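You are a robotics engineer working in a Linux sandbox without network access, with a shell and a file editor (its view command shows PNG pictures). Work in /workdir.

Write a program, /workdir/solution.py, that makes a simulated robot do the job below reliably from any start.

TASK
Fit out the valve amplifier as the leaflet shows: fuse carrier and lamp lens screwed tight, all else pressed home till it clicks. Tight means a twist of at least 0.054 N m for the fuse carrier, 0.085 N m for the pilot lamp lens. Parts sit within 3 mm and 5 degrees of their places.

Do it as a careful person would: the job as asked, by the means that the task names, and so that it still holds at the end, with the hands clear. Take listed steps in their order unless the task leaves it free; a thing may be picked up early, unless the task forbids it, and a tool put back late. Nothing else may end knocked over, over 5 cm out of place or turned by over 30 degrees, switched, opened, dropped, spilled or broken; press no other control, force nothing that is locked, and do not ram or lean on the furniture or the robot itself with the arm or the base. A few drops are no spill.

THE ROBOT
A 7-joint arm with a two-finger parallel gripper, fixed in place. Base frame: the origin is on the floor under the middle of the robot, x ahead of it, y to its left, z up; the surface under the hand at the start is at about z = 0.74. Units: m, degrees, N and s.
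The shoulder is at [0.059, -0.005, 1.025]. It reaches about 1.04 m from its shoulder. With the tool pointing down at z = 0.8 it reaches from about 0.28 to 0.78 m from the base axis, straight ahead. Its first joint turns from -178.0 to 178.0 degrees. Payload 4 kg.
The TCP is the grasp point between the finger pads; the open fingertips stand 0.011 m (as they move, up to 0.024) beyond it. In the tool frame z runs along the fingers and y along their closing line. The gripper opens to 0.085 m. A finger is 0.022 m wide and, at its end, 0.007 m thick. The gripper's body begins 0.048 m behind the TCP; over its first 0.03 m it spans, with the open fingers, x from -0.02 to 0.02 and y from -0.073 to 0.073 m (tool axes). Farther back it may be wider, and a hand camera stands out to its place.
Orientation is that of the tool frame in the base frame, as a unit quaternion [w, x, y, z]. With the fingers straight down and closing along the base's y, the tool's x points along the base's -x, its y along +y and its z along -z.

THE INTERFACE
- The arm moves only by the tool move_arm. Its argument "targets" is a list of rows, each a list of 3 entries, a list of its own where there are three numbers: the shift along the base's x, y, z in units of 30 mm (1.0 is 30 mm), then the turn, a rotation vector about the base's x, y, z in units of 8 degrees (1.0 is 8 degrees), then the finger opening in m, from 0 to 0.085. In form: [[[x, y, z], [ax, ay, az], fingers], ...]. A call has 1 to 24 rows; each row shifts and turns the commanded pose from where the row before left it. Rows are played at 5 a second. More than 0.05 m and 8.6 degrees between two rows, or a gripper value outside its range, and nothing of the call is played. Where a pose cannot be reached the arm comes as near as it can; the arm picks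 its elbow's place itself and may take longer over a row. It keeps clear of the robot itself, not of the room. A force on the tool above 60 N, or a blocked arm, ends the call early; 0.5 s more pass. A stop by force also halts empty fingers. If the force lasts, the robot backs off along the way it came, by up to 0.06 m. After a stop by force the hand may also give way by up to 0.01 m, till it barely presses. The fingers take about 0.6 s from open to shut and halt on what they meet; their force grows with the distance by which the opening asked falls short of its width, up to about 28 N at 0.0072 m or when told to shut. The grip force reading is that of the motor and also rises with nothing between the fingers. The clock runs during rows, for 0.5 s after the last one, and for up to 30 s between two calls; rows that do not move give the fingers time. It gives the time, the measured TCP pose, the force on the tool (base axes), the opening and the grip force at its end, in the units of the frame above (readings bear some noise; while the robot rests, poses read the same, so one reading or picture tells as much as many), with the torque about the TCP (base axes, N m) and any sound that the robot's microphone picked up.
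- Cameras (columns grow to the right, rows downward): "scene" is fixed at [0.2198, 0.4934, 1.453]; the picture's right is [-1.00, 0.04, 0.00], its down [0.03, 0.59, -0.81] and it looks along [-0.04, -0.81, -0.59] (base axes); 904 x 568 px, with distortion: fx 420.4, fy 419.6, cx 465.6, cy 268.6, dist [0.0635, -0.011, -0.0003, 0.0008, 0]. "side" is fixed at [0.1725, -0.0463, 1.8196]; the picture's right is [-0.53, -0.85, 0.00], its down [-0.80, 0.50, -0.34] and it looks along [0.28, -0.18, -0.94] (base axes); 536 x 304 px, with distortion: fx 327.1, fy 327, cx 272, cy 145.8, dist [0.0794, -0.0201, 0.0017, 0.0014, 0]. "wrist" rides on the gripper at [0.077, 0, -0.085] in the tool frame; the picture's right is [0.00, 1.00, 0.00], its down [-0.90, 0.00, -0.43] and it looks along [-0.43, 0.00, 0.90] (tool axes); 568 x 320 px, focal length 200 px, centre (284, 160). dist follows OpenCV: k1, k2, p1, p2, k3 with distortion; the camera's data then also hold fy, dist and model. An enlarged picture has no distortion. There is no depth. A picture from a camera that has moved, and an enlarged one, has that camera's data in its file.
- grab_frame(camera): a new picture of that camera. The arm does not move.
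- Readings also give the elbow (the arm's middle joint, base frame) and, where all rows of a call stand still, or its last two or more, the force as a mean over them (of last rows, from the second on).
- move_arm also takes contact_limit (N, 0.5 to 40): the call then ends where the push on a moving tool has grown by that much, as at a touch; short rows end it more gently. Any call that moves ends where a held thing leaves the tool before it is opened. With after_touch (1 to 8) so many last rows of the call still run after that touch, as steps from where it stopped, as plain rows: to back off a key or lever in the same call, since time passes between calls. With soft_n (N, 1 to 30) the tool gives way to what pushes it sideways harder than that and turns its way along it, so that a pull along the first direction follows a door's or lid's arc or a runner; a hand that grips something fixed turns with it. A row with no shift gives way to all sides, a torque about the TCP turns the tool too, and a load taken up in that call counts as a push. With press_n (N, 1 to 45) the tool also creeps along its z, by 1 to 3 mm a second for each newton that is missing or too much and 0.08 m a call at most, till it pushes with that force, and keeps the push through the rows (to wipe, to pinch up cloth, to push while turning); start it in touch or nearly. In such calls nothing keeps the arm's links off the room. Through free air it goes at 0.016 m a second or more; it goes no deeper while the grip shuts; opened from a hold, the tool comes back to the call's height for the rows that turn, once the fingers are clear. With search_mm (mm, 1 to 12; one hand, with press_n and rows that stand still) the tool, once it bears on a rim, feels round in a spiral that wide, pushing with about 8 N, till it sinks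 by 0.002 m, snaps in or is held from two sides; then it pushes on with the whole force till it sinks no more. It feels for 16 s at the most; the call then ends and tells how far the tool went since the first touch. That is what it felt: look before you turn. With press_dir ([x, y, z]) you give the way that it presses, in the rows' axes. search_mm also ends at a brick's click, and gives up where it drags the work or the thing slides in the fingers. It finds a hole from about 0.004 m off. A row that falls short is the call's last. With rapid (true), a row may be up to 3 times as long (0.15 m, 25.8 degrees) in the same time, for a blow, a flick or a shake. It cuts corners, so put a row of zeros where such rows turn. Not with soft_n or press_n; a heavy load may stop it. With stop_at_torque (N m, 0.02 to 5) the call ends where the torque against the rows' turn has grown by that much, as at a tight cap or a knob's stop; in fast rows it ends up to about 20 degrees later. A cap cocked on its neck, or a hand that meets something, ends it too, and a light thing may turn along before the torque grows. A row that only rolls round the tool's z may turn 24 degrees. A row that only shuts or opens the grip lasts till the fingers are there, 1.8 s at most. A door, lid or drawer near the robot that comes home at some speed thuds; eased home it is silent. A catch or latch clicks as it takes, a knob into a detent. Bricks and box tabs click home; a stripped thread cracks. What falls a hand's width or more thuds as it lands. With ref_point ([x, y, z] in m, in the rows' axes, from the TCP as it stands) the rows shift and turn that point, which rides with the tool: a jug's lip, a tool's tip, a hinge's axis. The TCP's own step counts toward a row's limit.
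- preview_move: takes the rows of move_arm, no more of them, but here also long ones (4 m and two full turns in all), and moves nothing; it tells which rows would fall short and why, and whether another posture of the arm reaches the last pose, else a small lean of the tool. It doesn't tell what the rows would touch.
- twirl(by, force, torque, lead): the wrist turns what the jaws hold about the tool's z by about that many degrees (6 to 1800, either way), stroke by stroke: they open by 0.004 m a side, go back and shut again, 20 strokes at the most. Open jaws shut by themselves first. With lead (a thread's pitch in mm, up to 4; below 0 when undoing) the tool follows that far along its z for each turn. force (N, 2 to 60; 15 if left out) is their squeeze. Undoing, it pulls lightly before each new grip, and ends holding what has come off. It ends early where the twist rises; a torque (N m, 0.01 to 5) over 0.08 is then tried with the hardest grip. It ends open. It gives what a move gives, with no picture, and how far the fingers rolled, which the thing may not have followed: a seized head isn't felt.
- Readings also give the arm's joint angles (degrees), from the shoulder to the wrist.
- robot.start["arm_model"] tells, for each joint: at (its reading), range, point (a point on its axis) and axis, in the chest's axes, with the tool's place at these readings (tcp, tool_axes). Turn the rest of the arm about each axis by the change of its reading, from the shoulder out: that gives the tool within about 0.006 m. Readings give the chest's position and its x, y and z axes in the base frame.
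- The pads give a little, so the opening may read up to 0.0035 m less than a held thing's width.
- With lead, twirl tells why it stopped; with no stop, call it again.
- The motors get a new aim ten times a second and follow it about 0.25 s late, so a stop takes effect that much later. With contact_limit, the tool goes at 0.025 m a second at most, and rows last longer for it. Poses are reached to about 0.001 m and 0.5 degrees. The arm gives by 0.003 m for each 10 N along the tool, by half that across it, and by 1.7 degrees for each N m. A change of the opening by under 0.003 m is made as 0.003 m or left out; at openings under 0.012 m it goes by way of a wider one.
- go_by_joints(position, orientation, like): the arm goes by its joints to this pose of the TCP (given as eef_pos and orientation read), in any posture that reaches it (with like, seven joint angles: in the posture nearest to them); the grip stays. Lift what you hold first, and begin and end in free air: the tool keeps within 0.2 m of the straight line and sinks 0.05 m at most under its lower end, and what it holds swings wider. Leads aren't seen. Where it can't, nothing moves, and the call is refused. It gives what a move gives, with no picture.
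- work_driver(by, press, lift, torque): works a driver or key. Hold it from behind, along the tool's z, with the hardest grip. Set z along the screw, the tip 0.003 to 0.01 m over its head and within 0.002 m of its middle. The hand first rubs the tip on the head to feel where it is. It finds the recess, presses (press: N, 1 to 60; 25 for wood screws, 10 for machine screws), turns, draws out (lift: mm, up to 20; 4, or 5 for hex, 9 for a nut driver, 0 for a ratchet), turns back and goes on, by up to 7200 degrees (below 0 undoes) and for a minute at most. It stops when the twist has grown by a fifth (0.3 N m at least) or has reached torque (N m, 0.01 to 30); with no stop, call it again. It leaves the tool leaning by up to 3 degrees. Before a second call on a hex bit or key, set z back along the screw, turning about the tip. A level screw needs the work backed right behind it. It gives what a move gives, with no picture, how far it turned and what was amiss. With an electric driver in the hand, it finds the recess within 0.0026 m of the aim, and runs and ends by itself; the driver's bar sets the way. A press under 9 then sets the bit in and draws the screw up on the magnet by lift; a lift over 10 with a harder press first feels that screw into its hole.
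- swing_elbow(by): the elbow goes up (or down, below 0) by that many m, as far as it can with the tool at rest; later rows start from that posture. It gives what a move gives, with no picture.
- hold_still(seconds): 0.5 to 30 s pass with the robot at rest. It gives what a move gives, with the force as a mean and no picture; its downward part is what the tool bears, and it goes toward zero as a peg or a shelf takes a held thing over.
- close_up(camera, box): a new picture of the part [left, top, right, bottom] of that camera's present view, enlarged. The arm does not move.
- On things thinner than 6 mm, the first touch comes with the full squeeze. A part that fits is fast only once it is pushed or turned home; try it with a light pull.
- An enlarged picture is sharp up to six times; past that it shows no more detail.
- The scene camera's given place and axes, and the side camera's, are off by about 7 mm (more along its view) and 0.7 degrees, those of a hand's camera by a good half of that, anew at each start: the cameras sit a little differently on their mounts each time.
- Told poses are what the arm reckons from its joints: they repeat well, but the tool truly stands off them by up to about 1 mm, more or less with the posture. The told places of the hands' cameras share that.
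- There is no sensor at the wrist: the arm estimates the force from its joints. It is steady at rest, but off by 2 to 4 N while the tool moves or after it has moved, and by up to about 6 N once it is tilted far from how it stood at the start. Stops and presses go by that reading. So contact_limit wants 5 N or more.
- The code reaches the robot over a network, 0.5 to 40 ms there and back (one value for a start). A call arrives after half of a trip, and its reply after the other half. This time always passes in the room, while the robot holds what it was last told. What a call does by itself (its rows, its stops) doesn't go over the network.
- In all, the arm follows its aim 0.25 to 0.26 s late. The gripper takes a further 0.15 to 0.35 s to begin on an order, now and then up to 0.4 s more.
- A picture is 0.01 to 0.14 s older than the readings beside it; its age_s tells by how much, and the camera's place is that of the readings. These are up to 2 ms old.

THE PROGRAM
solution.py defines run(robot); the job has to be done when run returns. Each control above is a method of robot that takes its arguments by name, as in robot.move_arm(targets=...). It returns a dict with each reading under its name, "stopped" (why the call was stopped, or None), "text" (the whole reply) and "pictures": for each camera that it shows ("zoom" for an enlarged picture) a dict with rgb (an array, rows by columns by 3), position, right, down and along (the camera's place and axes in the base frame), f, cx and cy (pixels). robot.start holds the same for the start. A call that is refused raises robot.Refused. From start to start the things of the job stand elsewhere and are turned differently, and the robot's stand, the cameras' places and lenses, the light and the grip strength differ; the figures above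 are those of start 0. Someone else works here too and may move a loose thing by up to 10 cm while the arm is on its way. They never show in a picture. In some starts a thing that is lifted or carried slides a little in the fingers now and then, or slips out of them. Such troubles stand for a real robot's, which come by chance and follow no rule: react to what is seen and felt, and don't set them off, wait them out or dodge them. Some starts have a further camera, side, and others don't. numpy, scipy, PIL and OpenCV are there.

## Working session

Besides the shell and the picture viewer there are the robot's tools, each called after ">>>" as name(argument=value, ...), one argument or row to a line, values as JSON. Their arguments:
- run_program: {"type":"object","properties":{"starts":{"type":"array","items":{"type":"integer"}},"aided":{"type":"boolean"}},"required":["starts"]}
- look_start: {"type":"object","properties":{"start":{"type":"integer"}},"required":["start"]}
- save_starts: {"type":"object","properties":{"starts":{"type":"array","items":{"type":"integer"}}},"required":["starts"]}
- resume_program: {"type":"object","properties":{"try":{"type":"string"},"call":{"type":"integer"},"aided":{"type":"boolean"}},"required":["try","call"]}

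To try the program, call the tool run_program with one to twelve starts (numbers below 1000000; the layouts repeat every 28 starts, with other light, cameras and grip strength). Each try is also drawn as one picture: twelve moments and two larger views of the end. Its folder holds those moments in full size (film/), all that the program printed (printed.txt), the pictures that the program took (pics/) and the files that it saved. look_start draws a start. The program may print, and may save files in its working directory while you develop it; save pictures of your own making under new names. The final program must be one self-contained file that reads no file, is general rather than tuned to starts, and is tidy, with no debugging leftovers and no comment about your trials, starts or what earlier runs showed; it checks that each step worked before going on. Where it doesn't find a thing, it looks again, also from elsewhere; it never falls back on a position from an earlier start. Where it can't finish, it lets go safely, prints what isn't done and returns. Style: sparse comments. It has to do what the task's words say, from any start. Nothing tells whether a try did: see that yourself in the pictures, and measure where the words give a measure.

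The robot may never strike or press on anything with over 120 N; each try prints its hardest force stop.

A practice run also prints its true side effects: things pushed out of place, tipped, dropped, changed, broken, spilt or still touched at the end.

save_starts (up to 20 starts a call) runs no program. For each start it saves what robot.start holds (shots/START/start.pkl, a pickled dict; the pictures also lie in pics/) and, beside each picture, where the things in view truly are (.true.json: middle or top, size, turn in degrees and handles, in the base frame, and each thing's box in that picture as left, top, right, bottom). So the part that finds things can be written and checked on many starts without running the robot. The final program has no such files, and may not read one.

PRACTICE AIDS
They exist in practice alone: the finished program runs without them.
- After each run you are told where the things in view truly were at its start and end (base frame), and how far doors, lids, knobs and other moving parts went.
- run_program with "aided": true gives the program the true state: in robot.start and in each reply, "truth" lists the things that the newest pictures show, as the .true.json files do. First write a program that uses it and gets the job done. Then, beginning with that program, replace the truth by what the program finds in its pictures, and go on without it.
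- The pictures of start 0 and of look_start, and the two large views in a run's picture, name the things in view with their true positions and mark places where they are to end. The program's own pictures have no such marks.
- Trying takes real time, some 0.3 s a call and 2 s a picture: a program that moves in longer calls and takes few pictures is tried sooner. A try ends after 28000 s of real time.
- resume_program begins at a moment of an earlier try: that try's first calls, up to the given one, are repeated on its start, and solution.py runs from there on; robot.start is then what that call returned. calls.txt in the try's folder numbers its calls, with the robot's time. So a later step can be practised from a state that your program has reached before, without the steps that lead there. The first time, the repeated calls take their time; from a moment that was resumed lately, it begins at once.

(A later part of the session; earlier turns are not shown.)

```bash
cd /workdir; cat src/d_move.py src/f_colour.py src/g_fit.py
```

```text
# ---------------------------------------------------------------- getting about

BERTH, LEAST_GAP = 0.022, 1.2 * MM


def body_balls(opening, load=None):
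    hand = hand_balls(round(float(np.clip(opening, 0, FULL_OPEN)), 3))
    if load is None:
        return hand
    skin = load.skin(0.008)
    return np.vstack([hand, np.c_[skin, np.zeros(len(skin))]])


class Mover:
    """Takes the hand and its load from pose to pose, clear of the world."""

    def __init__(self, arm, world):
        self.arm, self.world = arm, world

    @property
    def balls(self):
        return body_balls(self.arm.width, self.arm.load)

    def gaps(self, p, r, q, balls, without=None):
        forearm = np.linspace(p - WRIST_TO_TCP * r[..., 2], self.arm.kin.elbow(q), 6, axis=-2)
        return np.minimum(self.world.clearance(p, r, balls, without=without),
                          self.world.distance(forearm).min(-1) - 0.05)

    def stations(self, p, r, q, balls, without=None):
        """Places in the open that a straight move from this pose reaches, as (cost, place, joint angles)."""
        inward = unit((self.arm.kin.shoulder - p) * [1, 1, 0])
        lifts = np.arange(0, 0.211, 0.0075)
        rs = np.broadcast_to(r, (len(lifts), 3, 3))
        best = {}
        for extra, way in enumerate((UP, UP + 0.35 * inward, UP - r[:, 2], UP + 0.8 * inward, UP - 0.5 * inward)):
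            line = p + lifts[:, None] * unit(way)
            qs, room = self.arm.kin.inverse(line, rs, q[4])
            gaps = self.gaps(line, rs, qs, balls, without)
            narrowest = np.minimum.accumulate(gaps)
            jumps = np.r_[0, np.maximum.accumulate(np.abs(np.diff(qs, axis=0)).max(1))]
            free = ((gaps >= BERTH) & (narrowest >= min(gaps[0] - 0.3 * MM, LEAST_GAP)) & (jumps < 20)
                    & (np.minimum.accumulate(room) >= min(room[0] - 1, 0)))
            costs = lifts + 0.004 * extra + 20 * (min(gaps[0], BERTH) - np.minimum(narrowest, BERTH))
            for i in (0, 4, 8, 13, 20, 28):
                if free[i] and costs[i] < best.get(i, [np.inf])[0]:
                    best[i] = costs[i], line[i], q + qs[i] - qs[0]
            if len(best) == 6:
                break
        return list(best.values())

    def sweep(self, corners):
        qs = np.vstack([np.linspace(a, b, int(np.abs(b - a).max() / 2.5) + 3) for a, b in itertools.pairwise(corners)])
        return (*self.arm.kin.forward(qs), qs)

    def detours(self, start, goal):
        """Joint angles to pass on the way: none at first, then ever higher ones."""
        kin = self.arm.kin
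        turned, between = kin.forward((start[2] + goal[2]) / 2)[1], (start[1] + goal[1]) / 2
        arches = [kin.inverse(between + arch * UP, turned, (start[2][4] + goal[2][4]) / 2) for arch in (0.08, 0.2)]
        aloft = np.array([0, 15, 0, 80, 0, 80, 0]) + (start[2] + goal[2]) / 2 * [1, 0, 0, 0, 0, 0, 1]
        return [[], *([q] if room > 0 else None for q, room in arches), [aloft]]

    def route(self, p, r):
        arm, balls = self.arm, self.balls
        rises = self.stations(arm.p, arm.r, arm.q, balls)
        drops = self.stations(p, r, arm.kin.inverse(p, r)[0], balls)
        pairs = sorted(itertools.product(rises, drops), key=lambda pair: pair[0][0] + pair[1][0])
        for ways in zip(*(self.detours(*pair) for pair in pairs)):
            for ((_, p0, q0), (_, p1, q1)), way in zip(pairs, ways):
                if way is None:
                    continue
                ps, rs, qs = self.sweep([q0, *way, q1])
                if all(self.gaps(ps[::n], rs[::n], qs[::n], balls).min() >= BERTH - 0.003 for n in (4, 1)):
                    ps += np.linspace(p0 - ps[0], p1 - ps[-1], len(ps))
                    return [([(p0, arm.r)], 0.03), ([*zip(ps[1:-1], rs[1:-1]), (p1, r)], 0.045), ([(p, r)], 0.03)]
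        return None

    def travel(self, p, r, rest=1):
        """Goes to the pose; False if there is no free way."""
        arm = self.arm
        for _ in range(3):
            if abs(arm.q[2]) > 20:
                arm.call("swing_elbow", by=0.15)
            arm.sync()
            legs = self.route(p, r)
            if legs is None:
                return False
            ended = arm.follow(legs, rest=rest)
            if ended and ended != "out of reach":
                raise Trouble("the arm was held up: " + ended)
            arm.sync()
            if np.linalg.norm(arm.p - p) < 0.003 and np.linalg.norm(rotvec(arm.r @ r.T)) < 2:
                return True
        return False


# ---------------------------------------------------------------- telling parts from what is behind them

MAT, WOOD, RED = 1, 2, 3
SURFACES = {"table": MAT, "board": WOOD, "rack": WOOD, "handle block": WOOD, "bulb block": WOOD, "chassis": RED}
PLAIN_LIGHT = {MAT: (4.15, 4.40, 4.165), WOOD: (5.09, 4.92, 4.56)}  # log of red, green and blue


def step_up(x, middle, width):
    return np.clip((x - middle) / width + 0.5, 0, 1)


def backdrop(view, world):
    """Which fixed surface each pixel would show, how far off it is, and whether it is level."""
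    h, w = view.rgb.shape[:2]
    rays = view.rays(np.stack(np.meshgrid(np.arange(0.5, w, 2), np.arange(0.5, h, 2)), -1)).astype(np.float32)
    depth = np.full(rays.shape[:2], 3, np.float32)
    surface, level = np.zeros((2, *depth.shape), np.uint8)
    for name, (middle, half, axes) in world.boxes.items():
        eye, slope = (view.at - middle) @ axes, 1 / (rays @ axes.astype(np.float32) + 1e-9)
        a, b = slope * (-half - eye).astype(np.float32), slope * (half - eye).astype(np.float32)
        entries, exits = cv2.split(np.minimum(a, b)), cv2.split(np.maximum(a, b))
        near, far = functools.reduce(np.maximum, entries), functools.reduce(np.minimum, exits)
        hit = (near < far) & (near > 0) & (near < depth)
        depth[hit], surface[hit], level[hit] = near[hit], SURFACES.get(name, 0), (near == entries[2])[hit]
    return [cv2.resize(image, (w, h), interpolation=cv2.INTER_NEAREST) for image in (surface, depth, level)]


def hand_mask(view):
    p, r, width = view.hand
    balls = body_balls(width)
    points = p + balls[:, :3] @ r.T
    depth = (points - view.at) @ view.axes[:, 2]
    mask = np.zeros(view.rgb.shape[:2], np.uint8)
    for pixel, radius, z in zip(view.project(points), balls[:, 3], depth):
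        if z > 0.035 and radius < 0.012:
            cv2.circle(mask, np.round(pixel).astype(int), int((radius + 0.002) * 1.15 * view.focal[0] / z), 1, -1)
    return mask > 0


def log_colour(view):
    return np.log(cv2.GaussianBlur(view.rgb.astype(np.float32), (0, 0), 0.9) + 3)


def colour_cast(views, world):
    offsets = []
    for view in views:
        surface, colour = backdrop(view, world)[0], log_colour(view)
        offsets += [np.median(colour[surface == kind], 0) - plain for kind, plain in PLAIN_LIGHT.items()
                    if (surface == kind).mean() > 0.08]
    return np.median(offsets, 0).astype(np.float32)


def local_mean(image, weight, radius):
    small = [cv2.resize(x, None, fx=0.125, fy=0.125, interpolation=cv2.INTER_AREA) for x in (image * weight, weight)]
    total, count = (cv2.GaussianBlur(x, (0, 0), radius / 8) for x in small)
    return cv2.resize(total / (count + 1e-3), image.shape[::-1])


def sort_pixels(view, world, cast):
    """Maps of how much each pixel looks like a loose thing and like each finish."""
    r, g, b = cv2.split(log_colour(view) - cast)
    warm, blue = r - g, b - g
    surface, view.depth, level = backdrop(view, world)
    scale = view.focal[0] / np.median(view.depth[surface > 0] if surface.any() else view.depth)
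    slack = np.ones((2 * int(0.003 * scale) + 1,) * 2, np.uint8)
    looks = {MAT: step_up(-warm, 0.13, 0.09) * step_up(-blue, 0.10, 0.10) * step_up(g, 2.9, 0.6),
             WOOD: step_up(-blue - 0.1 * np.maximum(4.6 - g, 0), 0.26, 0.1) * step_up(warm, 0.08, 0.08)
             * step_up(-warm, -0.38, 0.1) * step_up(blue, -0.97, 0.2) * step_up(g, 3.2, 0.5),
             RED: step_up(warm, 0.28, 0.15) * step_up(blue + np.maximum(3.9 - g, 0), -0.45, 0.15)}
    too_dark = np.zeros_like(g)
    for kind, darkest_shadow in ((RED, 0.8), (MAT, 0.62), (WOOD, 0.62)):
        top = cv2.erode(((surface == kind) & level).astype(np.uint8), slack).astype(np.float32)
        too_dark += top * step_up(local_mean(g, top * looks[kind], 0.015 * scale) - g, darkest_shadow, 0.3)
    sheen = top * step_up(g, 4.8, 0.2)
    for channel, tolerance in ((blue, 0.07), (g, 0.10)):
        sheen = sheen * step_up(-np.abs(channel - local_mean(channel, top, 0.015 * scale)), -tolerance, 0.04)
    bare = np.max([looks[kind] * cv2.dilate((surface == kind).astype(np.uint8), slack) for kind in looks], 0)
    loose = 1 - np.maximum(bare * (1 - too_dark), cv2.erode(sheen, np.ones((3, 3))))
    grey = step_up(-np.hypot(warm - 0.02, blue + 0.08), -0.32, 0.15)
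    dark = np.max([step_up(-g, -4.5, 0.5) * grey, step_up(-np.maximum(r, b), -3.5, 0.4), too_dark * bare], 0)
    pale = step_up(g, 4.45, 0.6) * grey
    orange = np.maximum(step_up(warm, 0.3, 0.12) * step_up(-blue, 0.4, 0.2), step_up(-blue, 0.9, 0.3)) * (1 - dark)
    _, patches, stats, _ = cv2.connectedComponentsWithStats((orange * loose > 0.3).astype(np.uint8))
    orange[(stats[:, cv2.CC_STAT_AREA] > (0.05 * scale) ** 2)[patches]] = 0
    view.hidden = hand_mask(view)
    view.soft = cv2.GaussianBlur(np.sqrt(view.rgb.astype(np.float32) + 2), (0, 0), 0.9)
    known = (cv2.erode((surface > 0).astype(np.uint8), slack) > 0) & ~view.hidden
    view.room = (view.depth + np.float32(0.003)) * known
    view.maps = np.dstack([loose, dark * loose, pale * loose, orange * loose]).astype(np.float32)
    return view
# ---------------------------------------------------------------- fitting a part's shape to pictures


@functools.lru_cache(maxsize=None)
def samples(kind, count=260):
    """Points spread over a part and over a halo round it, with normals, in the part's frame."""
    edges = np.r_[0, np.cumsum(kind.sides)]
    fine = np.linspace(0, edges[-1], 2000, endpoint=False)
    area = np.cumsum(np.interp(fine, edges, kind.radii))
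    s = np.interp((np.arange(count) + 0.5) / count * area[-1], area, fine)
    side = np.searchsorted(edges, s) - 1
    finishes = np.array(kind.finishes)[side]
    radius = np.interp(s, edges, kind.radii) * np.where(finishes == "glass", 0.5, 1)
    around = heading(np.arange(count) * 137.508)
    points = radius[:, None] * around + np.interp(s, edges, kind.heights)[:, None] * UP
    normals = kind.normals[side, :1] * around + kind.normals[side, 1:] * UP

    corners = np.c_[kind.radii, kind.heights]
    slopes = np.radians(np.r_[np.linspace(-85, -15, 30), np.zeros(60), np.linspace(15, 85, 30)])
    outward = np.c_[np.cos(slopes), np.sin(slopes)]
    base = corners[(outward @ corners.T).argmax(1)]
    base[30:90, 1] = np.linspace(0, kind.length, 60)
    base[30:90, 0] = np.max([kind.radius_at(base[30:90, 1] + d * MM) for d in (-2, 0, 2)], 0)
    base += 2.5 * MM * outward
    halo = base[:, :1] * around[:120] + base[:, 1:] * UP
    halo_normals = outward[:, :1] * around[:120] + outward[:, 1:] * UP
    return (np.c_[np.vstack([points, halo]), np.ones(count + 120)].T.astype(np.float32),
            np.vstack([normals, halo_normals]).T.astype(np.float32),
            np.array([FINISHES[name] for name in finishes], np.float32), finishes == kind.mark)


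def region_score(kind, middle, axis, views):
    """How well the colours in the views agree with the part at each of these poses, from -1 to 1."""
    points, normals, finish, marked = samples(kind)
    n = len(finish)
    frame, foot = frame_along(axis), middle - axis * kind.length / 2
    rising = frame[:, 2].astype(np.float32) @ normals[:, :n]
    total, weight, mark, mark_weight = np.zeros((4, len(middle)))
    for view in views:
        some = np.flatnonzero(view.inside(view.project(middle), -5))
        if not len(some):
            continue
        lens = np.array([[view.focal[0], 0, view.centre[0]], [0, view.focal[1], view.centre[1]], [0, 0, 1]])
        pose = np.concatenate([frame[some], (foot[some] - view.at)[..., None]], -1)
        u, v, z = np.moveaxis((lens @ view.axes.T @ pose).astype(np.float32) @ points, 1, 0)
        u, v = u / z, v / z
        seen = cv2.remap(view.room, u, v, cv2.INTER_NEAREST) > z
        maps = cv2.remap(view.maps, u, v, cv2.INTER_LINEAR)
        sight = unit(view.at - middle[some]).astype(np.float32)
        facing = (sight[:, None] @ frame[some].astype(np.float32))[:, 0] @ normals
        area = np.maximum(facing[:, :n], 0)
        mirrors_ground = 2 * area * rising[some] < sight[:, 2:] - 0.25
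        area *= 1 - finish[:, 5] * mirrors_ground
        rim = np.maximum(1 - np.abs(facing[:, n:]) / 0.35, 0) * seen[:, n:]
        area *= seen[:, :n] / (area.sum(1, keepdims=True) + 1e-6)
        value = area * (finish[:, 0] + np.einsum("hnc,nc->hn", maps[:, :n], finish[:, 1:5]))
        share = area.sum(1)
        total[some] += value.sum(1) - 0.8 * share * (rim * maps[:, n:, 0]).sum(1) / (rim.sum(1) + 0.5)
        weight[some] += np.sqrt(share)
        mark[some] += value @ marked
        mark_weight[some] += area @ marked
    return 0.7 * total / np.maximum(weight + 0.3, 2.0) + 0.3 * mark / (mark_weight + 0.4 * marked.mean())


def holes_for(kind):
    """Where the foot of such a part is when it stands in something, and how much higher it may be."""
    return ([(part.foot, 0) for part in HOLDERS if part.kind is kind]
            + [(seat.home.foot, seat.rim - seat.home.foot[2]) for seat in SEATS if seat.home.kind is kind])


def rest_gaps(kind, middle, axis, world, spacing=0.007):
    """How far the part at each pose hovers over the bench, on its lower and its higher side, and sinks in."""
    heights = np.r_[kind.heights[1:-1], np.arange(spacing, kind.length - MM, spacing)]
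    radii = np.r_[kind.radii[1:-1], kind.radius_at(heights[len(kind.radii) - 2:])]
    down = unit(axis * axis[:, 2:] - UP + 1e-4 * EX)
    rings = np.stack([down, -down, np.cross(axis, down), np.cross(down, axis)], 1)
    spokes = (heights - kind.length / 2)[:, None, None] * axis[:, None, None] + radii[:, None, None] * rings[:, None]
    gaps = world.distance(middle[:, None, None] + spokes, reach=0.012, loose=False).reshape(len(middle), -1)
    ahead = (spokes * unit(axis * [1, 1, 0] + 1e-4 * EX)[:, None, None]).sum(-1).reshape(gaps.shape)
    sides = np.array([np.where(sign * ahead > -0.1 * kind.length, gaps, 0.012).min(1) for sign in (-1, 1)])
    foot = middle - axis * kind.length / 2
    for hole, play in holes_for(kind):
        held = (np.linalg.norm(foot[:, :2] - hole[:2], axis=1) < 0.005) & (axis[:, 2] > 0.95)
        rise = foot[held, 2] - hole[2]
        sides[:, held] = rise - rise.clip(0, play)
    return np.maximum(sides.min(0), 0), np.maximum(sides.max(0), 0), np.maximum(-sides.min(0), 0)


def climb(score, middle, axis, shift, tilt, rounds, tries=24):
    """Improves several poses at once by trying others near them."""
    chance = np.random.default_rng(0)
    rows = np.arange(len(middle))
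    for k in range(rounds):
        scale = 0.2 ** (k / (rounds - 1)) * chance.choice([0, 0.5, 1, 1], (len(middle), tries, 2))
        scale[:, 0] = 0
        middles = middle[:, None] + shift * scale[..., :1] * chance.normal(size=(len(middle), tries, 3))
        axes = unit(axis[:, None] + np.radians(tilt) * scale[..., 1:] * chance.normal(size=middles.shape))
        scores = score(middles.reshape(-1, 3), axes.reshape(-1, 3)).reshape(-1, tries)
        best = scores.argmax(1)
        middle, axis, scores = middles[rows, best], axes[rows, best], scores[rows, best]
    return middle, axis, scores


def resting_score(kind, views, world):
    def score(middle, axis):
        hover, teeter, sink = (np.clip(gap / MM - 0.5, 0, None) for gap in rest_gaps(kind, middle, axis, world))
        misfit = 0.02 * np.minimum(hover, 8) + 0.012 * np.minimum(teeter, 5) + 0.04 * sink
        return region_score(kind, middle, axis, views) - misfit
    return score


def visible_edges(part, view, spacing):
    """Points and tangents of the part's contour and rims as the view sees them."""
    kind, frame = part.kind, part.frame
    eye = (view.at - part.foot) @ frame
    points, tangents = [], []
    for i, (radial, axial) in enumerate(kind.normals):
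        if radial > 0.3 and kind.finishes[i] != "pins":
            count = max(1, round(kind.sides[i] / spacing))
            t = (np.arange(count) + 0.5) / count
            r, h = (x[i] + t * (x[i + 1] - x[i]) for x in (kind.radii, kind.heights))
            cosine = (r - axial * (eye[2] - h) / radial) / max(np.hypot(*eye[:2]), 1e-6)
            r, h, cosine = (x[np.abs(cosine) < 1] for x in (r, h, cosine))
            for sign in (-1, 1):
                out = heading(bearing(eye) + sign * np.degrees(np.arccos(cosine)))
                points.append(r[:, None] * out + h[:, None] * UP)
                tangents.append(radial * UP - axial * out)
    rims = [(h * MM, r * MM, None) for h, r in kind.rings]
    rims += [(kind.heights[i], kind.radii[i], i) for i in range(1, len(kind.sides)) if kind.grips]
    for h, r, i in rims:
        count = round(2 * np.pi * r / spacing)
        out = heading(np.arange(count) * 360 / count)
        ring = r * out + h * UP
        sight = unit(eye - ring)
        if i is None:
            shown = np.arange(count) % 2 == 0
        else:
            before, after = ((sight * (radial * out + axial * UP)).sum(1) for radial, axial in kind.normals[i - 1:i + 1])
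            sharp = kind.normals[i - 1] @ kind.normals[i] < 0.75 or kind.finishes[i - 1] != kind.finishes[i]
            shown = (np.maximum(before, after) > 0) & (sharp | (np.minimum(before, after) < 0))
            shown &= not kind.finishes[i - 1] == kind.finishes[i] == "pins"
        points.append(ring[shown])
        tangents.append(np.cross(UP, out)[shown])
    points, tangents = (np.vstack([np.zeros((0, 3)), *x]) for x in (points, tangents))
    path = points[:, None] + unit(eye - points)[:, None] * np.arange(0.002, kind.length, 0.002)[:, None]
    side = np.clip(np.searchsorted(kind.heights, path[..., 2]) - 1, 0, len(kind.sides) - 1)
    solid = np.array([{"glass": 0.5, "pins": 0.4}.get(name, 1.0) for name in kind.finishes])[side]
    within = np.hypot(path[..., 0], path[..., 1]) < solid * kind.radius_at(path[..., 2]) - 0.4 * MM
    free = ~(within & (path[..., 2] > 0) & (path[..., 2] < kind.length - MM)).any(1)
    return part.foot + points[free] @ frame.T, tangents[free] @ frame.T


def edge_profiles(part, view, moves, offsets, others):
    """For each edge point, the edge strength across it, and how far each move shifts it that way."""
    points, tangents = map(np.vstack, zip(*[visible_edges(piece, view, 0.0016) for piece in part.pieces()]))
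    pixels = view.project(points)
    depth = (points - view.at) @ view.axes[:, 2]
    shown = view.inside(pixels, 4)
    column, row = np.round(pixels[shown]).astype(int).T
    shown[shown] = (view.depth[row, column] > depth[shown] - 0.004) & ~view.hidden[row, column]
    path = points[:, None] + unit(view.at - points)[:, None] * np.arange(0.004, 0.1, 0.005)[:, None]
    shown &= distance_to(others, path).min(1) > -MM
    if shown.sum() < 5:
        return np.zeros((0, len(offsets))), np.zeros((0, len(moves)))
    points, tangents, pixels = points[shown], tangents[shown], pixels[shown]
    scale = (view.focal[0] / depth[shown])[:, None]
    along = unit(view.project(points + 1e-4 * tangents) - pixels)
    across = along[:, ::-1] * [1, -1]
    strip = 0
    for step in np.linspace(-0.6, 0.6, 5) * MM:
        grid = (pixels + step * scale * along)[:, None] + offsets[:, None] * (scale * across)[:, None]
        strip = strip + cv2.remap(view.soft, *cv2.split(grid.astype(np.float32)), cv2.INTER_CUBIC,
                                  borderMode=cv2.BORDER_REPLICATE) / 5
    slope = np.gradient(strip, axis=1) / ((offsets[1] - offsets[0]) * scale[..., None])
    strength = np.linalg.norm(slope, axis=-1) + np.linalg.norm(slope - slope.mean(-1, keepdims=True), axis=-1)
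    strength /= ndimage.maximum_filter1d(strength, 15, axis=1) + 0.25
    shifts = [view.project(points + 1e-3 * (shift + np.cross(spin, points - part.middle))) - pixels
              for shift, spin in moves]
    return strength, np.stack([(d * across).sum(1) for d in shifts], 1) / scale * 1e3


def snap_to_edges(part, views, shifts=np.eye(3), spins=None, reach=2.0, others=()):
    """The part moved, along these shifts and about these axes, till its edges lie on those seen."""
    chance = np.random.default_rng(0)
    offsets = np.arange(-60, 61) * 0.1 * MM
    lever = max(part.kind.length * 0.4, part.kind.radius)
    others = [other for other in others if other is not part and np.linalg.norm(other.middle - part.middle) < 0.16]
    for spread in (reach / 2, 0.25):
        axes = part.frame.T[:3 if part.kind is HANDLE else 2] if spins is None else spins
        moves = [(shift * MM, np.zeros(3)) for shift in shifts] + [(np.zeros(3), a * MM / lever) for a in axes]
        strength, effect = map(np.vstack, zip(*[edge_profiles(part, v, moves, offsets, others) for v in views]))
        if len(strength) < 12:
            return replace(part, score=0.0)
        best, rows = np.zeros(len(moves)), np.arange(len(strength))
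        for size in np.geomspace(spread, 0.04, 12):
            smooth = ndimage.gaussian_filter1d(strength, max(size * 3, 0.5), axis=1)
            trials = best + size * chance.normal(size=(400, len(moves)))
            place = np.clip((trials @ effect.T - offsets[0]) / (offsets[1] - offsets[0]) + 0.5, 0, len(offsets) - 1)
            scores = smooth[rows, place.astype(int)].mean(1)
            best = trials[np.argsort(-scores)[:12]].mean(0)
        part = part.moved(*np.tensordot(best, np.array(moves), 1))
    return replace(part, score=scores.max() - strength.mean())


def hole_contrast(shield, views):
    """How plainly the views show the small hole of the closed end at the shield's top rather than at its foot."""
    total = 0
    ring = heading(np.arange(0, 360, 10)) @ shield.frame.T
    for view in views:
        for sign, end in ((1, shield.at(shield.kind.length)), (-1, shield.foot)):
            facing = sign * unit(view.at - end) @ shield.axis
            points = end + np.array([3.7, 4.4, 6.6, 7.5])[:, None, None] * MM * ring
            u, v = cv2.split(view.project(points).astype(np.float32))
            if facing > 0.25 and (cv2.remap(view.room, u, v, cv2.INTER_NEAREST) > (end - view.at) @ view.axes[:, 2]).all():
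                light = np.log(cv2.remap(view.soft, u, v, cv2.INTER_LINEAR).mean(-1))
                step = np.abs(light[2] - light[1]) - np.abs(light[3] - light[2]) - np.abs(light[1] - light[0])
                total += sign * facing * np.clip(np.median(step) - 0.03, -0.1, 0.1) * 10
    return total
```

```bash
cd /workdir; cat src/h_survey.py src/j_scout.py
```

```text
# ---------------------------------------------------------------- finding the parts

SURVEY = ((0.36, 0.03, ((180, 35), (-90, 5), (-70, 45))),  # x, y and the (azimuth, tilt) to look from
          (0.33, -0.19, ((0, 35), (90, 25), (180, 40), (-90, 35))),
          (0.0, -0.21, ((0, 30), (-90, 30), (180, 30))),
          (-0.33, -0.19, ((0, 40), (90, 25), (-90, 35), (180, 35))),
          (-0.40, 0.05, ((-100, 45), (-60, 5), (0, 40))),
          (-0.19, 0.04, ((0, 0), (-90, 30))),
          (0.08, 0.03, ((0, 0),)))
CELL = 0.003
LEAST_SCORE = 0.18
FIELD_LOW, FIELD_CELLS = np.array([-0.64, -0.41, TABLE + 0.002]), (440, 235, 50)
DIRECTIONS = np.vstack([slant(np.arange(count) * 360 / count, np.full(count, tilt)) for tilt, count in
                        ((0, 1), (22, 8), (45, 12), (68, 18), (90, 30), (112, 18), (135, 10), (180, 1))])


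def carve(views, world, known):
    """Cells that look loose from all sides, and their mean maps."""
    nx, ny, nz = FIELD_CELLS
    votes, counts = np.zeros((2, nz, ny, nx), np.uint16)
    for view in views:
        h, w = view.room.shape
        fall = view.rays(np.stack(np.meshgrid(np.arange(w), np.arange(h)), -1))[..., 2]
        lowest = np.where((view.room > 0) & (fall < 0), (view.at[2] + fall * view.room - FIELD_LOW[2]) / CELL, 255)
        image = np.dstack([view.maps[..., 0] * 255, lowest.clip(0, 255)]).astype(np.uint8)
        lens = np.array([[view.focal[0], 0, view.centre[0]], [0, view.focal[1], view.centre[1]], [0, 0, 1]])
        for k in range(nz):
            plane = lens @ view.axes.T @ np.c_[CELL * EX, CELL * EY, FIELD_LOW + k * CELL * UP - view.at]
            loose, floor = cv2.split(cv2.warpPerspective(image, plane, (nx, ny), borderValue=(0, 255),
                                                         flags=cv2.INTER_NEAREST | cv2.WARP_INVERSE_MAP))
            seen = (floor <= k) & (plane[2, 0] * np.arange(nx) + plane[2, 1] * np.arange(ny)[:, None] > -plane[2, 2])
            votes[k] += loose * seen
            counts[k] += seen
    cells = np.argwhere((counts >= 2) & (votes > 165 * counts))[:, ::-1]
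    points = FIELD_LOW + CELL * cells
    cells = cells[(world.distance(points, reach=0.005, loose=False) > MM) & (distance_to(known, points) > 0.003)]
    points = FIELD_LOW + CELL * cells
    maps, count = np.zeros((len(cells), 4)), np.full((len(cells), 1), 0.3)
    for view in views:
        pixels, depth = view.project(points), (points - view.at) @ view.axes[:, 2]
        seen = np.flatnonzero(view.inside(pixels) & (depth > 0))
        column, row = np.round(pixels[seen]).astype(int).T
        shown = view.room[row, column] > depth[seen]
        maps[seen[shown]] += view.maps[row, column][shown]
        count[seen[shown]] += 1
    return cells, maps / count


def spread_out(middle, axis, scores, apart, count):
    """The best poses that differ in place or direction."""
    order, chosen = np.argsort(-scores), []
    while len(order) and len(chosen) < count:
        i = order[0]
        chosen.append(i)
        order = order[(np.linalg.norm(middle[order] - middle[i], axis=1) > apart) | (axis[order] @ axis[i] < 0.85)]
    return middle[chosen], axis[chosen]


def rough_poses(kind, cells, maps, world):
    """Poses whose axis runs through cells of the right colours: any way round, and standing."""
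    volume = np.zeros(FIELD_CELLS, np.int32)
    volume[tuple(cells.T)] = np.arange(1, len(cells) + 1)
    heights = np.linspace(max(kind.peg * 0.6, 0.003), kind.length - 0.003, 7)
    finish = np.array([FINISHES[kind.finishes[i - 1]] for i in np.searchsorted(kind.heights, heights)])
    value = np.vstack([np.zeros(4), maps]) @ finish[:, 1:5].T + finish[:, 0]
    anchor = 6 if kind is SHIELD else 5
    seeds = cells[(value[1:, anchor] > 0.1) & (cells.sum(1) % 2 == 0)]
    seeds = seeds[::len(seeds) // 12000 + 1]
    if not len(seeds):
        return
    scores = 0
    for k, height in enumerate(heights):
        at = seeds[:, None] + np.round(DIRECTIONS * (height - heights[anchor]) / CELL).astype(int)
        scores = scores + value[volume.ravel()[np.ravel_multi_index(at.T, FIELD_CELLS, mode="clip").T], k]
    for best in (np.argpartition(-scores, 3, 1)[:, :3], np.zeros((len(seeds), 1), int)):
        axis = DIRECTIONS[best].reshape(-1, 3)
        middle = np.repeat(FIELD_LOW + CELL * seeds, best.shape[1], 0) + axis * (kind.length / 2 - heights[anchor])
        merit = np.take_along_axis(scores, best, 1).ravel()
        order = np.argsort(-merit)
        order = order[np.unique(np.c_[middle // 0.005, axis // 0.5][order], axis=0, return_index=True)[1]]
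        order = order[np.argsort(-merit[order])[:5000]]
        middle, axis, merit = middle[order], axis[order], merit[order]
        hover, _, sink = rest_gaps(kind, middle, axis, world, spacing=kind.length / 2)
        if best.shape[1] == 1:
            merit[hover + sink > 0.003] -= 100
        middle, axis = spread_out(middle, axis, merit - 0.4 * (hover + 2 * sink) / MM, 0.006, 220 * best.shape[1])
        yield np.vstack([middle, middle]), np.vstack([axis, -axis])


def candidates(kind, cells, maps, views, world, count):
    """Likely poses of a kind of part."""
    score = resting_score(kind, views, world)
    pools = [spread_out(middle, axis, score(middle, axis), 0.012, 8 + 5 * count)
             for middle, axis in rough_poses(kind, cells, maps, world)]
    if pools:
        pools = [spread_out(*climb(score, *map(np.vstack, zip(*pools)), 0.003, 12, 5, tries=14), 0.012, 6 + 4 * count)]
    pools += [(hole[None] + UP * (kind.length / 2 + rise), UP[None])
              for hole, play in holes_for(kind) for rise in np.arange(0, play + MM, 0.006)]
    if not pools:
        return []
    return [Part.about(kind, *pose) for pose in zip(*climb(score, *map(np.vstack, zip(*pools)), 0.002, 8, 8))]


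def handle_score(handle, views):
    """Upright legs mirror what they stand on, so legs count only as far as they lie."""
    bar, left, _, right, _ = (region_score(piece.kind, piece.middle[None], piece.axis[None], views)[0]
                              for piece in handle.pieces())
    legs = 0.25 * (1 - abs(handle.axis[2]))
    return (1 - 2 * legs) * bar + legs * (left + right)


def handle_candidates(cells, maps, views, world):
    """Handles in their holes, and handles with their bar on a steel rod that lies somewhere."""
    handles = [part for part in HOLDERS + [seat.home for seat in SEATS] if part.kind is HANDLE]
    handles = [replace(handle, score=handle_score(handle, views)) for handle in handles]
    for bar in candidates(BAR, cells, maps, views, world, 2):
        around = []
        for up in heading(np.arange(0, 360, 10)) @ bar.frame.T if bar.score > LEAST_SCORE else ():
            handle = Part(HANDLE, bar.middle - BAR_HEIGHT * up, np.c_[np.cross(bar.axis, up), bar.axis, up])
            if up[2] < 0.8 and abs(world.distance(handle.skin(0.02), reach=0.01, loose=False).min()) < 0.004:
                around.append(replace(handle, score=handle_score(handle, views)))
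        handles += sorted(around, key=lambda handle: -handle.score)[:1]
    return handles


def overlap(a, b):
    """How deep two parts lie in each other."""
    balls = []
    for part in (a, b):
        rows = []
        for piece in part.pieces():
            length = piece.kind.length
            h = np.linspace(0.12, 0.88, 9) * length
            rows.append(np.c_[piece.at(h), np.minimum(piece.kind.radius_at(h), np.minimum(h, length - h))])
        balls.append(np.vstack(rows))
    a, b = balls[0][:, None], balls[1]
    return (a[..., 3] + b[:, 3] - np.linalg.norm(a[..., :3] - b[:, :3], axis=-1)).max()


def best_set(options, wanted):
    """The choice of parts, clear of each other, that explains the most."""
    options = [part for part in options if part.score > LEAST_SCORE and part.kind in wanted]
    if not options:
        return []
    kinds = set(wanted)
    rules = [[part.kind is kind for part in options] for kind in kinds]
    for a, b in itertools.combinations(options, 2):
        if np.linalg.norm(a.middle - b.middle) < 0.1 and overlap(a, b) > 0.005:
            rules.append([part in (a, b) for part in options])
    limits = [wanted.count(kind) for kind in kinds] + [1] * (len(rules) - len(kinds))
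    sizes = [sum(piece.kind.length * piece.kind.radius for piece in part.pieces()) ** 0.5 / MM for part in options]
    gains = [(part.score - 0.8 * LEAST_SCORE) * size for part, size in zip(options, sizes)]
    choice = milp(-np.array(gains), integrality=1, bounds=(0, 1), constraints=(np.array(rules, float), 0, limits))
    return [part for part, taken in zip(options, choice.x) if taken > 0.5]


def cloth_heaps(cells):
    """Cylinders that fill the rags lying on the table."""
    ground = np.zeros(FIELD_CELLS[:2], bool)
    ground[tuple(cells[cells[:, 2] == 1, :2].T)] = True
    inward = ndimage.distance_transform_edt(ndimage.binary_closing(np.pad(ground, 3, "edge"), iterations=3))[3:-3, 3:-3]
    spots = np.argwhere(inward[::8, ::8] >= 5) * 8
    return [(FIELD_LOW + CELL * np.r_[spot, 0], UP, min(0.01 + 1.2 * CELL * inward[tuple(spot)], 0.07), 0.016)
            for spot in spots]


def find_parts(views, world, wanted, known):
    """The wanted parts that the views show, and the heaps of cloth."""
    cells, maps = carve(views, world, known)
    cloth = maps[:, 0] - maps[:, 1:].sum(1) > 0.6
    free = np.flatnonzero(~cloth)
    options = handle_candidates(cells[free], maps[free], views, world) if HANDLE in wanted else []
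    found = best_set([part for part in options if part.axis[2] > 0.9], wanted)
    for kinds in ((RECTIFIER, POWER, SHIELD), (SMALL, LENS), (FUSE, BULB, CREAM_KNOB, BLACK_KNOB)):
        sure = [part for part in found if part.score > 0.35 and (part.kind.radius > 0.012 or part.axis[2] > 0.9)]
        left = free[distance_to(sure, FIELD_LOW + CELL * cells[free]) > 0.003]
        options += [part for kind in kinds if kind in wanted
                    for part in candidates(kind, cells[left], maps[left], views, world, wanted.count(kind))]
        options = [part for part in options if all(overlap(part, other) < 0.005 for other in known
                                                   if (part.kind, other.kind) not in ((LENS, BULB), (SHIELD, SMALL)))]
        found = best_set(options, wanted)
    return found, cloth_heaps(cells[cloth])


# ---------------------------------------------------------------- keeping track of the parts


class Scout:
    """Finds the loose parts and measures how they lie."""

    def __init__(self, eyes):
        self.eyes, self.arm, self.world = eyes, eyes.arm, eyes.mover.world
        self.cast, self.doubted, self.surveys = None, None, 0

    def survey(self, seats):
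        """Looks the whole bench over for the parts of these seats, each time from other sides."""
        world = self.world
        placed = [part for part in world.loose if any(stands_in(part, seat) for seat in seats)]
        wanted = [seat.home.kind for seat in seats if not any(stands_in(part, seat) for part in placed)]
        world.unseen = UNSEEN
        swing, views = (0, 25, -25)[self.surveys % 3], []
        self.surveys += 1
        for x, y, sides in SURVEY:
            for azimuth, tilt in sides:
                with contextlib.suppress(Unreachable):
                    views.append(self.eyes.go_and_see(np.array([x, y, 0.76]), slant(azimuth + swing, tilt), 0.33, 0.33))
        if len(views) < 8:
            raise Trouble("the bench cannot be looked over")
        self.cast = colour_cast(views[::4], world)
        views = [sort_pixels(view, world, self.cast) for view in views]
        found, world.heaps = find_parts(views, world, wanted, world.fitted + placed)
        world.loose, world.unseen = placed + found, []

    def look(self, part, toward=None):
        span = max(0.07, 1.25 * np.hypot(part.kind.length, 2 * part.kind.radius))
        if toward is None:
            view = self.eyes.wrist(part.middle, span)
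        else:
            view = self.eyes.go_and_see(part.middle, toward, 0.2, span, part)
        return sort_pixels(view, self.world, self.cast)

    def others(self, part):
        return [other for other in self.world.loose + self.world.fitted if other is not part]

    def guesses(self, part, views, axes):
        """The poses near this one that agree best with the colours seen."""
        if part.kind is HANDLE:
            return [replace(part, score=handle_score(part, views))]
        score = resting_score(part.kind, views, self.world)
        poses = climb(score, np.tile(part.middle, (len(axes), 1)), np.array(axes), 0.003, 8, 9)
        return [Part.about(part.kind, *pose) for pose in zip(*poses)]

    def refine(self, part, views, others):
        """Sets a part on the edges seen, and square on the bench if it nearly stands."""
        chance = np.random.default_rng(0)
        best = snap_to_edges(part, views, others=others)
        for shift, spin in chance.normal(size=(16, 2, 3)):
            trial = snap_to_edges(best.moved(1.2 * MM * shift, 0.07 * spin), views, reach=3, others=others)
            best = max(best, trial, key=lambda option: option.score)
        plumb = UP * np.sign(best.axis[2])
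        if angle_between(best.axis, plumb) > np.degrees(0.0032 / best.kind.length):
            return best
        best = best.moved(np.zeros(3), np.cross(best.axis, plumb))
        return snap_to_edges(best, views, spins=[UP] * (best.kind is HANDLE), reach=1, others=others)

    def measure(self, part, views):
        """The part as the views show it, whichever end is up; None if it is not there."""
        guesses = self.guesses(part, views, (part.axis, -part.axis))
        least = max(max(guess.score for guess in guesses) - 0.15, 0.5 * LEAST_SCORE)
        options = []
        for guess in guesses:
            if guess.score >= least:
                sharp = self.refine(guess, views, self.others(part))
                hole = hole_contrast(sharp, views) if part.kind is SHIELD else 0
                options.append((guess.score + sharp.score + 0.3 * hole, sharp))
        return max(options, key=lambda option: option[0], default=(0, None))[1]

    def examine(self, part):
        """Measures a loose part from close by."""
        side = bearing(part.axis) if abs(part.axis[2]) < 0.9 else 0
        sides = (side, 45), (side + (90 if abs(side) > 90 else -90), 40), (side + 180, 45)
        self.views = [self.look(part, slant(*side)) for side in sides]
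        seen = self.measure(part, self.views)
        if seen is None or seen.score < 0.09:
            raise Lost(f"a {part.kind.name} is not where it was")
        self.world.loose[self.world.loose.index(part)] = seen
        return seen

    def confirm(self, part):
        """Makes sure, from where the hand is, that the part still lies as it was measured."""
        if self.doubted is not None and np.linalg.norm(self.doubted.middle - part.middle) < 0.002:
            return
        view = self.look(part)
        colours = self.guesses(part, [view], [part.axis])[0].score
        edges = snap_to_edges(part, [view], (EX, EY), [], reach=1.5, others=self.others(part)).score
        if colours < -0.2 or edges < max(0.45 * part.score, 0.08):
            self.doubted = part
            raise Trouble(f"a {part.kind.name} seems to have been moved")

    def in_hand(self, load):
        """How the held part sits in the fingers now."""
        p, r = self.arm.p, self.arm.r
        part = load.carried(p, r)
        view = self.look(part)
        return snap_to_edges(part, [view], r.T[[0, 2]], r.T[[1]], reach=3).seen_from(p, r)
```

```bash
cd /workdir; cat src/i_grasp.py
```

```text
# ---------------------------------------------------------------- choosing a grasp

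PAD_HALF, PAD_LENGTH = 0.011, 0.035
SIDE_GAP = 3 * MM


@dataclass(eq=False)
class Grasp:
    """A pose of the tool in a part's frame."""
    p: np.ndarray
    r: np.ndarray
    width: float
    cost: float = 0.0

    @property
    def tilt(self):
        return angle_between(self.r[:, 2], -UP)


def gap_to(part, p, r, opening):
    balls = hand_balls(round(opening, 4))
    return (distance_to([part], p[..., None, :] + balls[:, :3] @ r.T) - balls[:, 3]).min(-1)


def pinches(kind, low, high, tilts, backs):
    """Grasps of a turned part, between two heights, with the fingers coming from its x side."""
    heights = np.arange(low, high, 0.5) * MM
    width = round(2 * kind.radius_at(heights).max(), 4)
    tip = tip_reach(width)
    for tilt, side, back, depth in itertools.product(tilts, (1, -1), backs, (-3.4, 0, 3.5, 8)):
        along = -slant(0, tilt)
        r = np.c_[np.cross(side * EY, along), side * EY, along]
        p = (high - back) * MM * UP + (depth * MM - tip) * along
        x, _, z = ((heights[:, None] * UP - p) @ r).T
        bite = np.min([PAD_HALF - np.abs(x), tip - z, z - tip + PAD_LENGTH], 0) / MM
        contact = 0.5 * (bite > 0).sum()
        if contact >= 7 and bite.max() >= 3 and back <= high - low + 8 and (tilt > 10 or not depth):
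            yield Grasp(p, r, width, max(22 - contact, 0) / 12 + max(6 - bite.max(), 0) / 3)


@functools.lru_cache(maxsize=None)
def grasps_of(kind):
    """All sound grasps of a kind of part, the best first."""
    part = Part(kind, np.zeros(3), np.eye(3))
    if kind is HANDLE:
        bar = part.pieces()[0]
        rolls = [Part(BAR, bar.foot, np.c_[up, np.cross(EY, up), EY]) for up in slant(0, np.arange(-90, 91, 15))]
        grasps = [Grasp(roll.foot + roll.frame @ g.p, roll.frame @ g.r, g.width, g.cost)
                  for roll in rolls for g in pinches(BAR, 0, 70, (90, 70, 50), (35,))]
    else:
        grasps = [grasp for low, high in kind.grips for grasp in
                  pinches(kind, low, high, (0, 4, 15, 30, 45, 60, 75, 90, 110, 130, 145), (2, 5, 8, 11, 15, 21, 29))]
    grasps = [grasp for grasp in grasps if gap_to(part, grasp.p, grasp.r, grasp.width + 1.5 * MM) > 0]
    for grasp in grasps:
        grasp.cost += grasp.tilt / 30
    return sorted(grasps, key=lambda grasp: grasp.cost)


def tool_poses(grasps, part):
    """For each grasp, the tool's poses all round the part."""
    if part.kind is HANDLE:
        frames = part.frame @ turn(UP, np.array([0, 180]))
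    else:
        x = unit(np.cross(np.cross(part.axis, UP if abs(part.axis[2]) < 0.98 else EX), part.axis))
        frames = np.c_[x, np.cross(part.axis, x), part.axis] @ turn(UP, np.arange(0, 360, 15))
    p, r = np.array([grasp.p for grasp in grasps]), np.array([grasp.r for grasp in grasps])
    return part.foot + np.einsum("sij,gj->gsi", frames, p), frames @ r[:, None]


def way_up(part):
    """The first move of a part that is taken up: out of its hole, if it stands in one."""
    holes = [hole for hole, _ in holes_for(part.kind)] if part.axis[2] > 0.9 else []
    if any(np.linalg.norm(part.foot[:2] - hole[:2]) < 0.006 for hole in holes):
        tops = [seat.clear for seat in SEATS
                if seat.home.kind is part.kind and np.linalg.norm(part.foot[:2] - seat.home.foot[:2]) < 0.006]
        return part.axis * (max(tops, default=part.foot[2] + part.kind.peg) + 0.006 - part.foot[2])
    return 0.008 * UP


def way_down(seat):
    return (seat.clear + 0.010 - seat.home.foot[2]) * UP


@dataclass
class Pick:
    grasp: Grasp
    p: np.ndarray
    r: np.ndarray
    start: np.ndarray
    opening: float
    settled: Part  # the part as it lies once the fingers have shut
    cost: float


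class Planner:
    """Weighs grasps by the room that the hand and the arm have where a part lies and where it is to go."""

    def __init__(self, mover):
        self.mover, self.arm, self.world = mover, mover.arm, mover.world
        self.failed = []

    def strain(self, grasps, part, lift, without=None, spare=2 * SIDE_GAP):
        """The tool's poses round the part and their cost, infinite where the hand cannot be."""
        p, r = tool_poses(grasps, part)
        shape = p.shape[:2]
        p, r = p.reshape(-1, 3), r.reshape(-1, 3, 3)
        widths = np.repeat([grasp.width for grasp in grasps], shape[1])
        cost = np.full(len(p), np.inf)
        for width in set(widths):
            some = np.flatnonzero((widths == width) & (r[:, 2, 2] < 0.1))
            if not len(some):
                continue
            q, room = self.arm.kin.inverse(p[some], r[some])
            room = np.minimum(room, self.arm.kin.room_beside(p[some] + lift, r[some], q))
            balls = np.unique(np.vstack([hand_balls(round(min(width + extra, FULL_OPEN), 4))
                                         for extra in np.linspace(0, spare, 2 + int(spare / 0.02))]), axis=0)
            balls[:, 3] += 0.03 * np.maximum(-balls[:, 2], 0)
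            gap = np.where(room > 0, 0.01, -1)
            for group in (balls[:, 3] > 0.016, balls[:, 3] < 0.002, (balls[:, 3] >= 0.002) & (balls[:, 3] <= 0.016)):
                free = gap > LEAST_GAP
                gap[free] = np.minimum(gap[free], self.world.clearance(
                    p[some[free]], r[some[free]], balls[group], reach=balls[group, 3].max() + 0.01, without=without))
            awkward = np.maximum(8 - room, 0) / 8 + np.maximum(20 - np.abs(q[:, 5]), 0) / 10 + np.abs(q[:, 6]) / 900
            cost[some] = np.where(gap > LEAST_GAP, awkward + np.maximum(5 - gap / MM, 0) / 3, np.inf)
        return p.reshape(*shape, 3), r.reshape(*shape, 3, 3), cost.reshape(shape)

    def way_out(self, p, r, opening, part):
        """The point, clear of the part, from which the open hand slides straight to this pose."""
        rising, q = unit(UP - r[:, 1] * r[2, 1]), self.arm.kin.inverse(p, r)[0]
        for way in (-r[:, 2], unit(rising - r[:, 2]), rising):
            line = p + np.arange(0, 0.1, 0.005)[:, None] * way
            gaps = gap_to(part, line, r, opening)
            line = line[:5 + np.argmax(np.r_[gaps[4:-1] > 0.012, True])]
            rs, balls = np.broadcast_to(r, (len(line), 3, 3)), body_balls(opening)
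            if (gaps.min() > 0 and self.world.clearance(line, rs, balls, without=part).min() > LEAST_GAP
                    and self.arm.kin.room_beside(line, rs, q).min() > -4
                    and self.mover.stations(line[-1], r, q, balls)):
                return line[-1]
        return None

    def pick(self, part, weigh, settled=None, spare=2 * SIDE_GAP):
        """The best pick of the part; weigh gives what the grasps cost afterwards."""
        settled = settled or part
        grasps, options = grasps_of(part.kind), []
        for i in range(0, len(grasps), 30):
            chunk = grasps[i:i + 30]
            if len(options) >= 20 and chunk[0].cost > options[4][0]:
                break
            after = weigh(chunk)
            chunk, after = [grasp for grasp, a in zip(chunk, after) if a < np.inf], after[after < np.inf]
            if chunk:
                p, r, cost = self.strain(chunk, settled, way_up(settled), part, spare)
                for other in self.failed:
                    cost += 3 * ((np.linalg.norm(p - other.p, axis=-1) < 0.015)
                                 & (np.linalg.norm(r - other.r, axis=(-1, -2)) < 0.6))
                options += [(cost[g, s] + after[g] + chunk[g].cost, chunk[g], p[g, s], r[g, s])
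                            for g, s in np.argwhere(cost < np.inf)]
                options.sort(key=lambda option: option[0])
        for cost, grasp, p, r in options[:40]:
            loaded = body_balls(grasp.width, settled.seen_from(p, r))
            if not self.mover.stations(p + way_up(settled), r, self.arm.kin.inverse(p, r)[0], loaded, part):
                continue
            for extra in (0.010, 0.005, 0):
                opening = min(grasp.width + spare + extra, FULL_OPEN)
                if not extra or self.world.clearance(p, r, body_balls(opening), without=part) > extra / 3:
                    start = self.way_out(p, r, opening, part)
                    if start is not None:
                        return Pick(grasp, p, r, start, opening, settled, cost)
        return None

    def pick_for(self, part, seat):
        """A pick that also serves to put the part on its seat."""
        def weigh(grasps):
            cost = self.strain(grasps, seat.home, way_down(seat), part)[2].min(1)
            return np.where([grasp.tilt < 91 for grasp in grasps], cost, np.inf)
        return self.pick(part, weigh)

    def pick_to_move(self, part):
        """Any pick, if need be one that turns or shifts a lying part as the fingers shut."""
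        def weigh(grasps):
            return np.array([abs(grasp.tilt - 75) / 60 - grasp.tilt / 30 + 3 for grasp in grasps])

        aside = unit(np.cross(part.axis, UP) + 1e-9)
        nudges = [(0, 0, 0.006), (3, 0, 0.006), (-3, 0, 0.006), (0, 20, 0.022), (0, -20, 0.022), (7, 0, 0.014),
                  (-7, 0, 0.014), (0, 42, 0.045), (0, -42, 0.045)]
        for shift, spin, spare in nudges:
            settled = part.moved(shift * MM * aside, np.radians(spin) * UP)
            found = self.pick(part, weigh, settled, spare)
            if found:
                return found
        return None

    def places(self, grasp, target, lift, without=None):
        """Poses of the tool that hold the part at the target, the best first."""
        p, r, cost = (x[0] for x in self.strain([grasp], target, lift, without))
        cost = cost + np.abs(self.arm.kin.inverse(p, r)[0] - self.arm.q).max(-1) / 300 + 12 * np.abs(r[:, 2, 1])
        return [(cost[i], p[i], r[i]) for i in np.argsort(cost) if cost[i] < np.inf]

    def open_spots(self):
        """A few places on the table, well away from the other parts and in easy reach."""
        spots = np.array([[x, y, TABLE] for x in np.arange(-0.30, 0.41, 0.05) for y in (-0.23, -0.26, -0.29)])
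        crowding = np.maximum(0.1 - distance_to(self.world.loose, spots), 0) / 0.01
        stretch = np.abs(np.linalg.norm((spots - self.arm.kin.shoulder)[:, :2], axis=1) - 0.5) / 0.08
        return spread_out(spots, np.tile(UP, (len(spots), 1)), -crowding - stretch - (spots[:, 1] < -0.28), 0.12, 3)[0]

    def lay_downs(self, grasp):
        """Tool poses that put the load down in the open, first those from which it goes straight to its seat."""
        kind = self.arm.load.kind
        seat = next(seat for seat in SEATS if seat.home.kind is kind and seat.home not in self.world.fitted)
        onward = [g for g in grasps_of(kind) if g.tilt < 91]
        onward = [g for g, cost in zip(onward, self.strain(onward, seat.home, way_down(seat))[2].min(1)) if cost < 2]
        spots, options = self.open_spots(), []
        for tilts in ((90,) if kind.peg else (0, 90), (72,), (55,)):
            for spot, tilt, yaw in itertools.product(spots, tilts, range(0, 360, 30)):
                if yaw and not tilt:
                    continue
                frame = turn(UP, yaw) @ turn(EY, tilt)
                target = Part(kind, spot - frame[:, 2] * kind.length / 2, frame)
                target = target.moved((TABLE - target.skin()[:, 2].min()) * UP)
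                rolling_off = abs(target.axis[0]) * (1 if tilt == 90 else 20)
                for cost, p, r in self.places(grasp, target.moved(MM * UP), 0.02 * UP)[:1]:
                    fitting = [g for g in onward if (g.tilt > 25) == (tilt > 0)][:40]
                    then = min(self.strain(fitting, target, 0.01 * UP)[2].min(1) + [g.cost for g in fitting]
                               if fitting else [20])
                    options.append((cost + rolling_off + min(then, 20), p, r))
            if options:
                break
        return [(p, r) for _, p, r in sorted(options, key=lambda option: option[0])]
```

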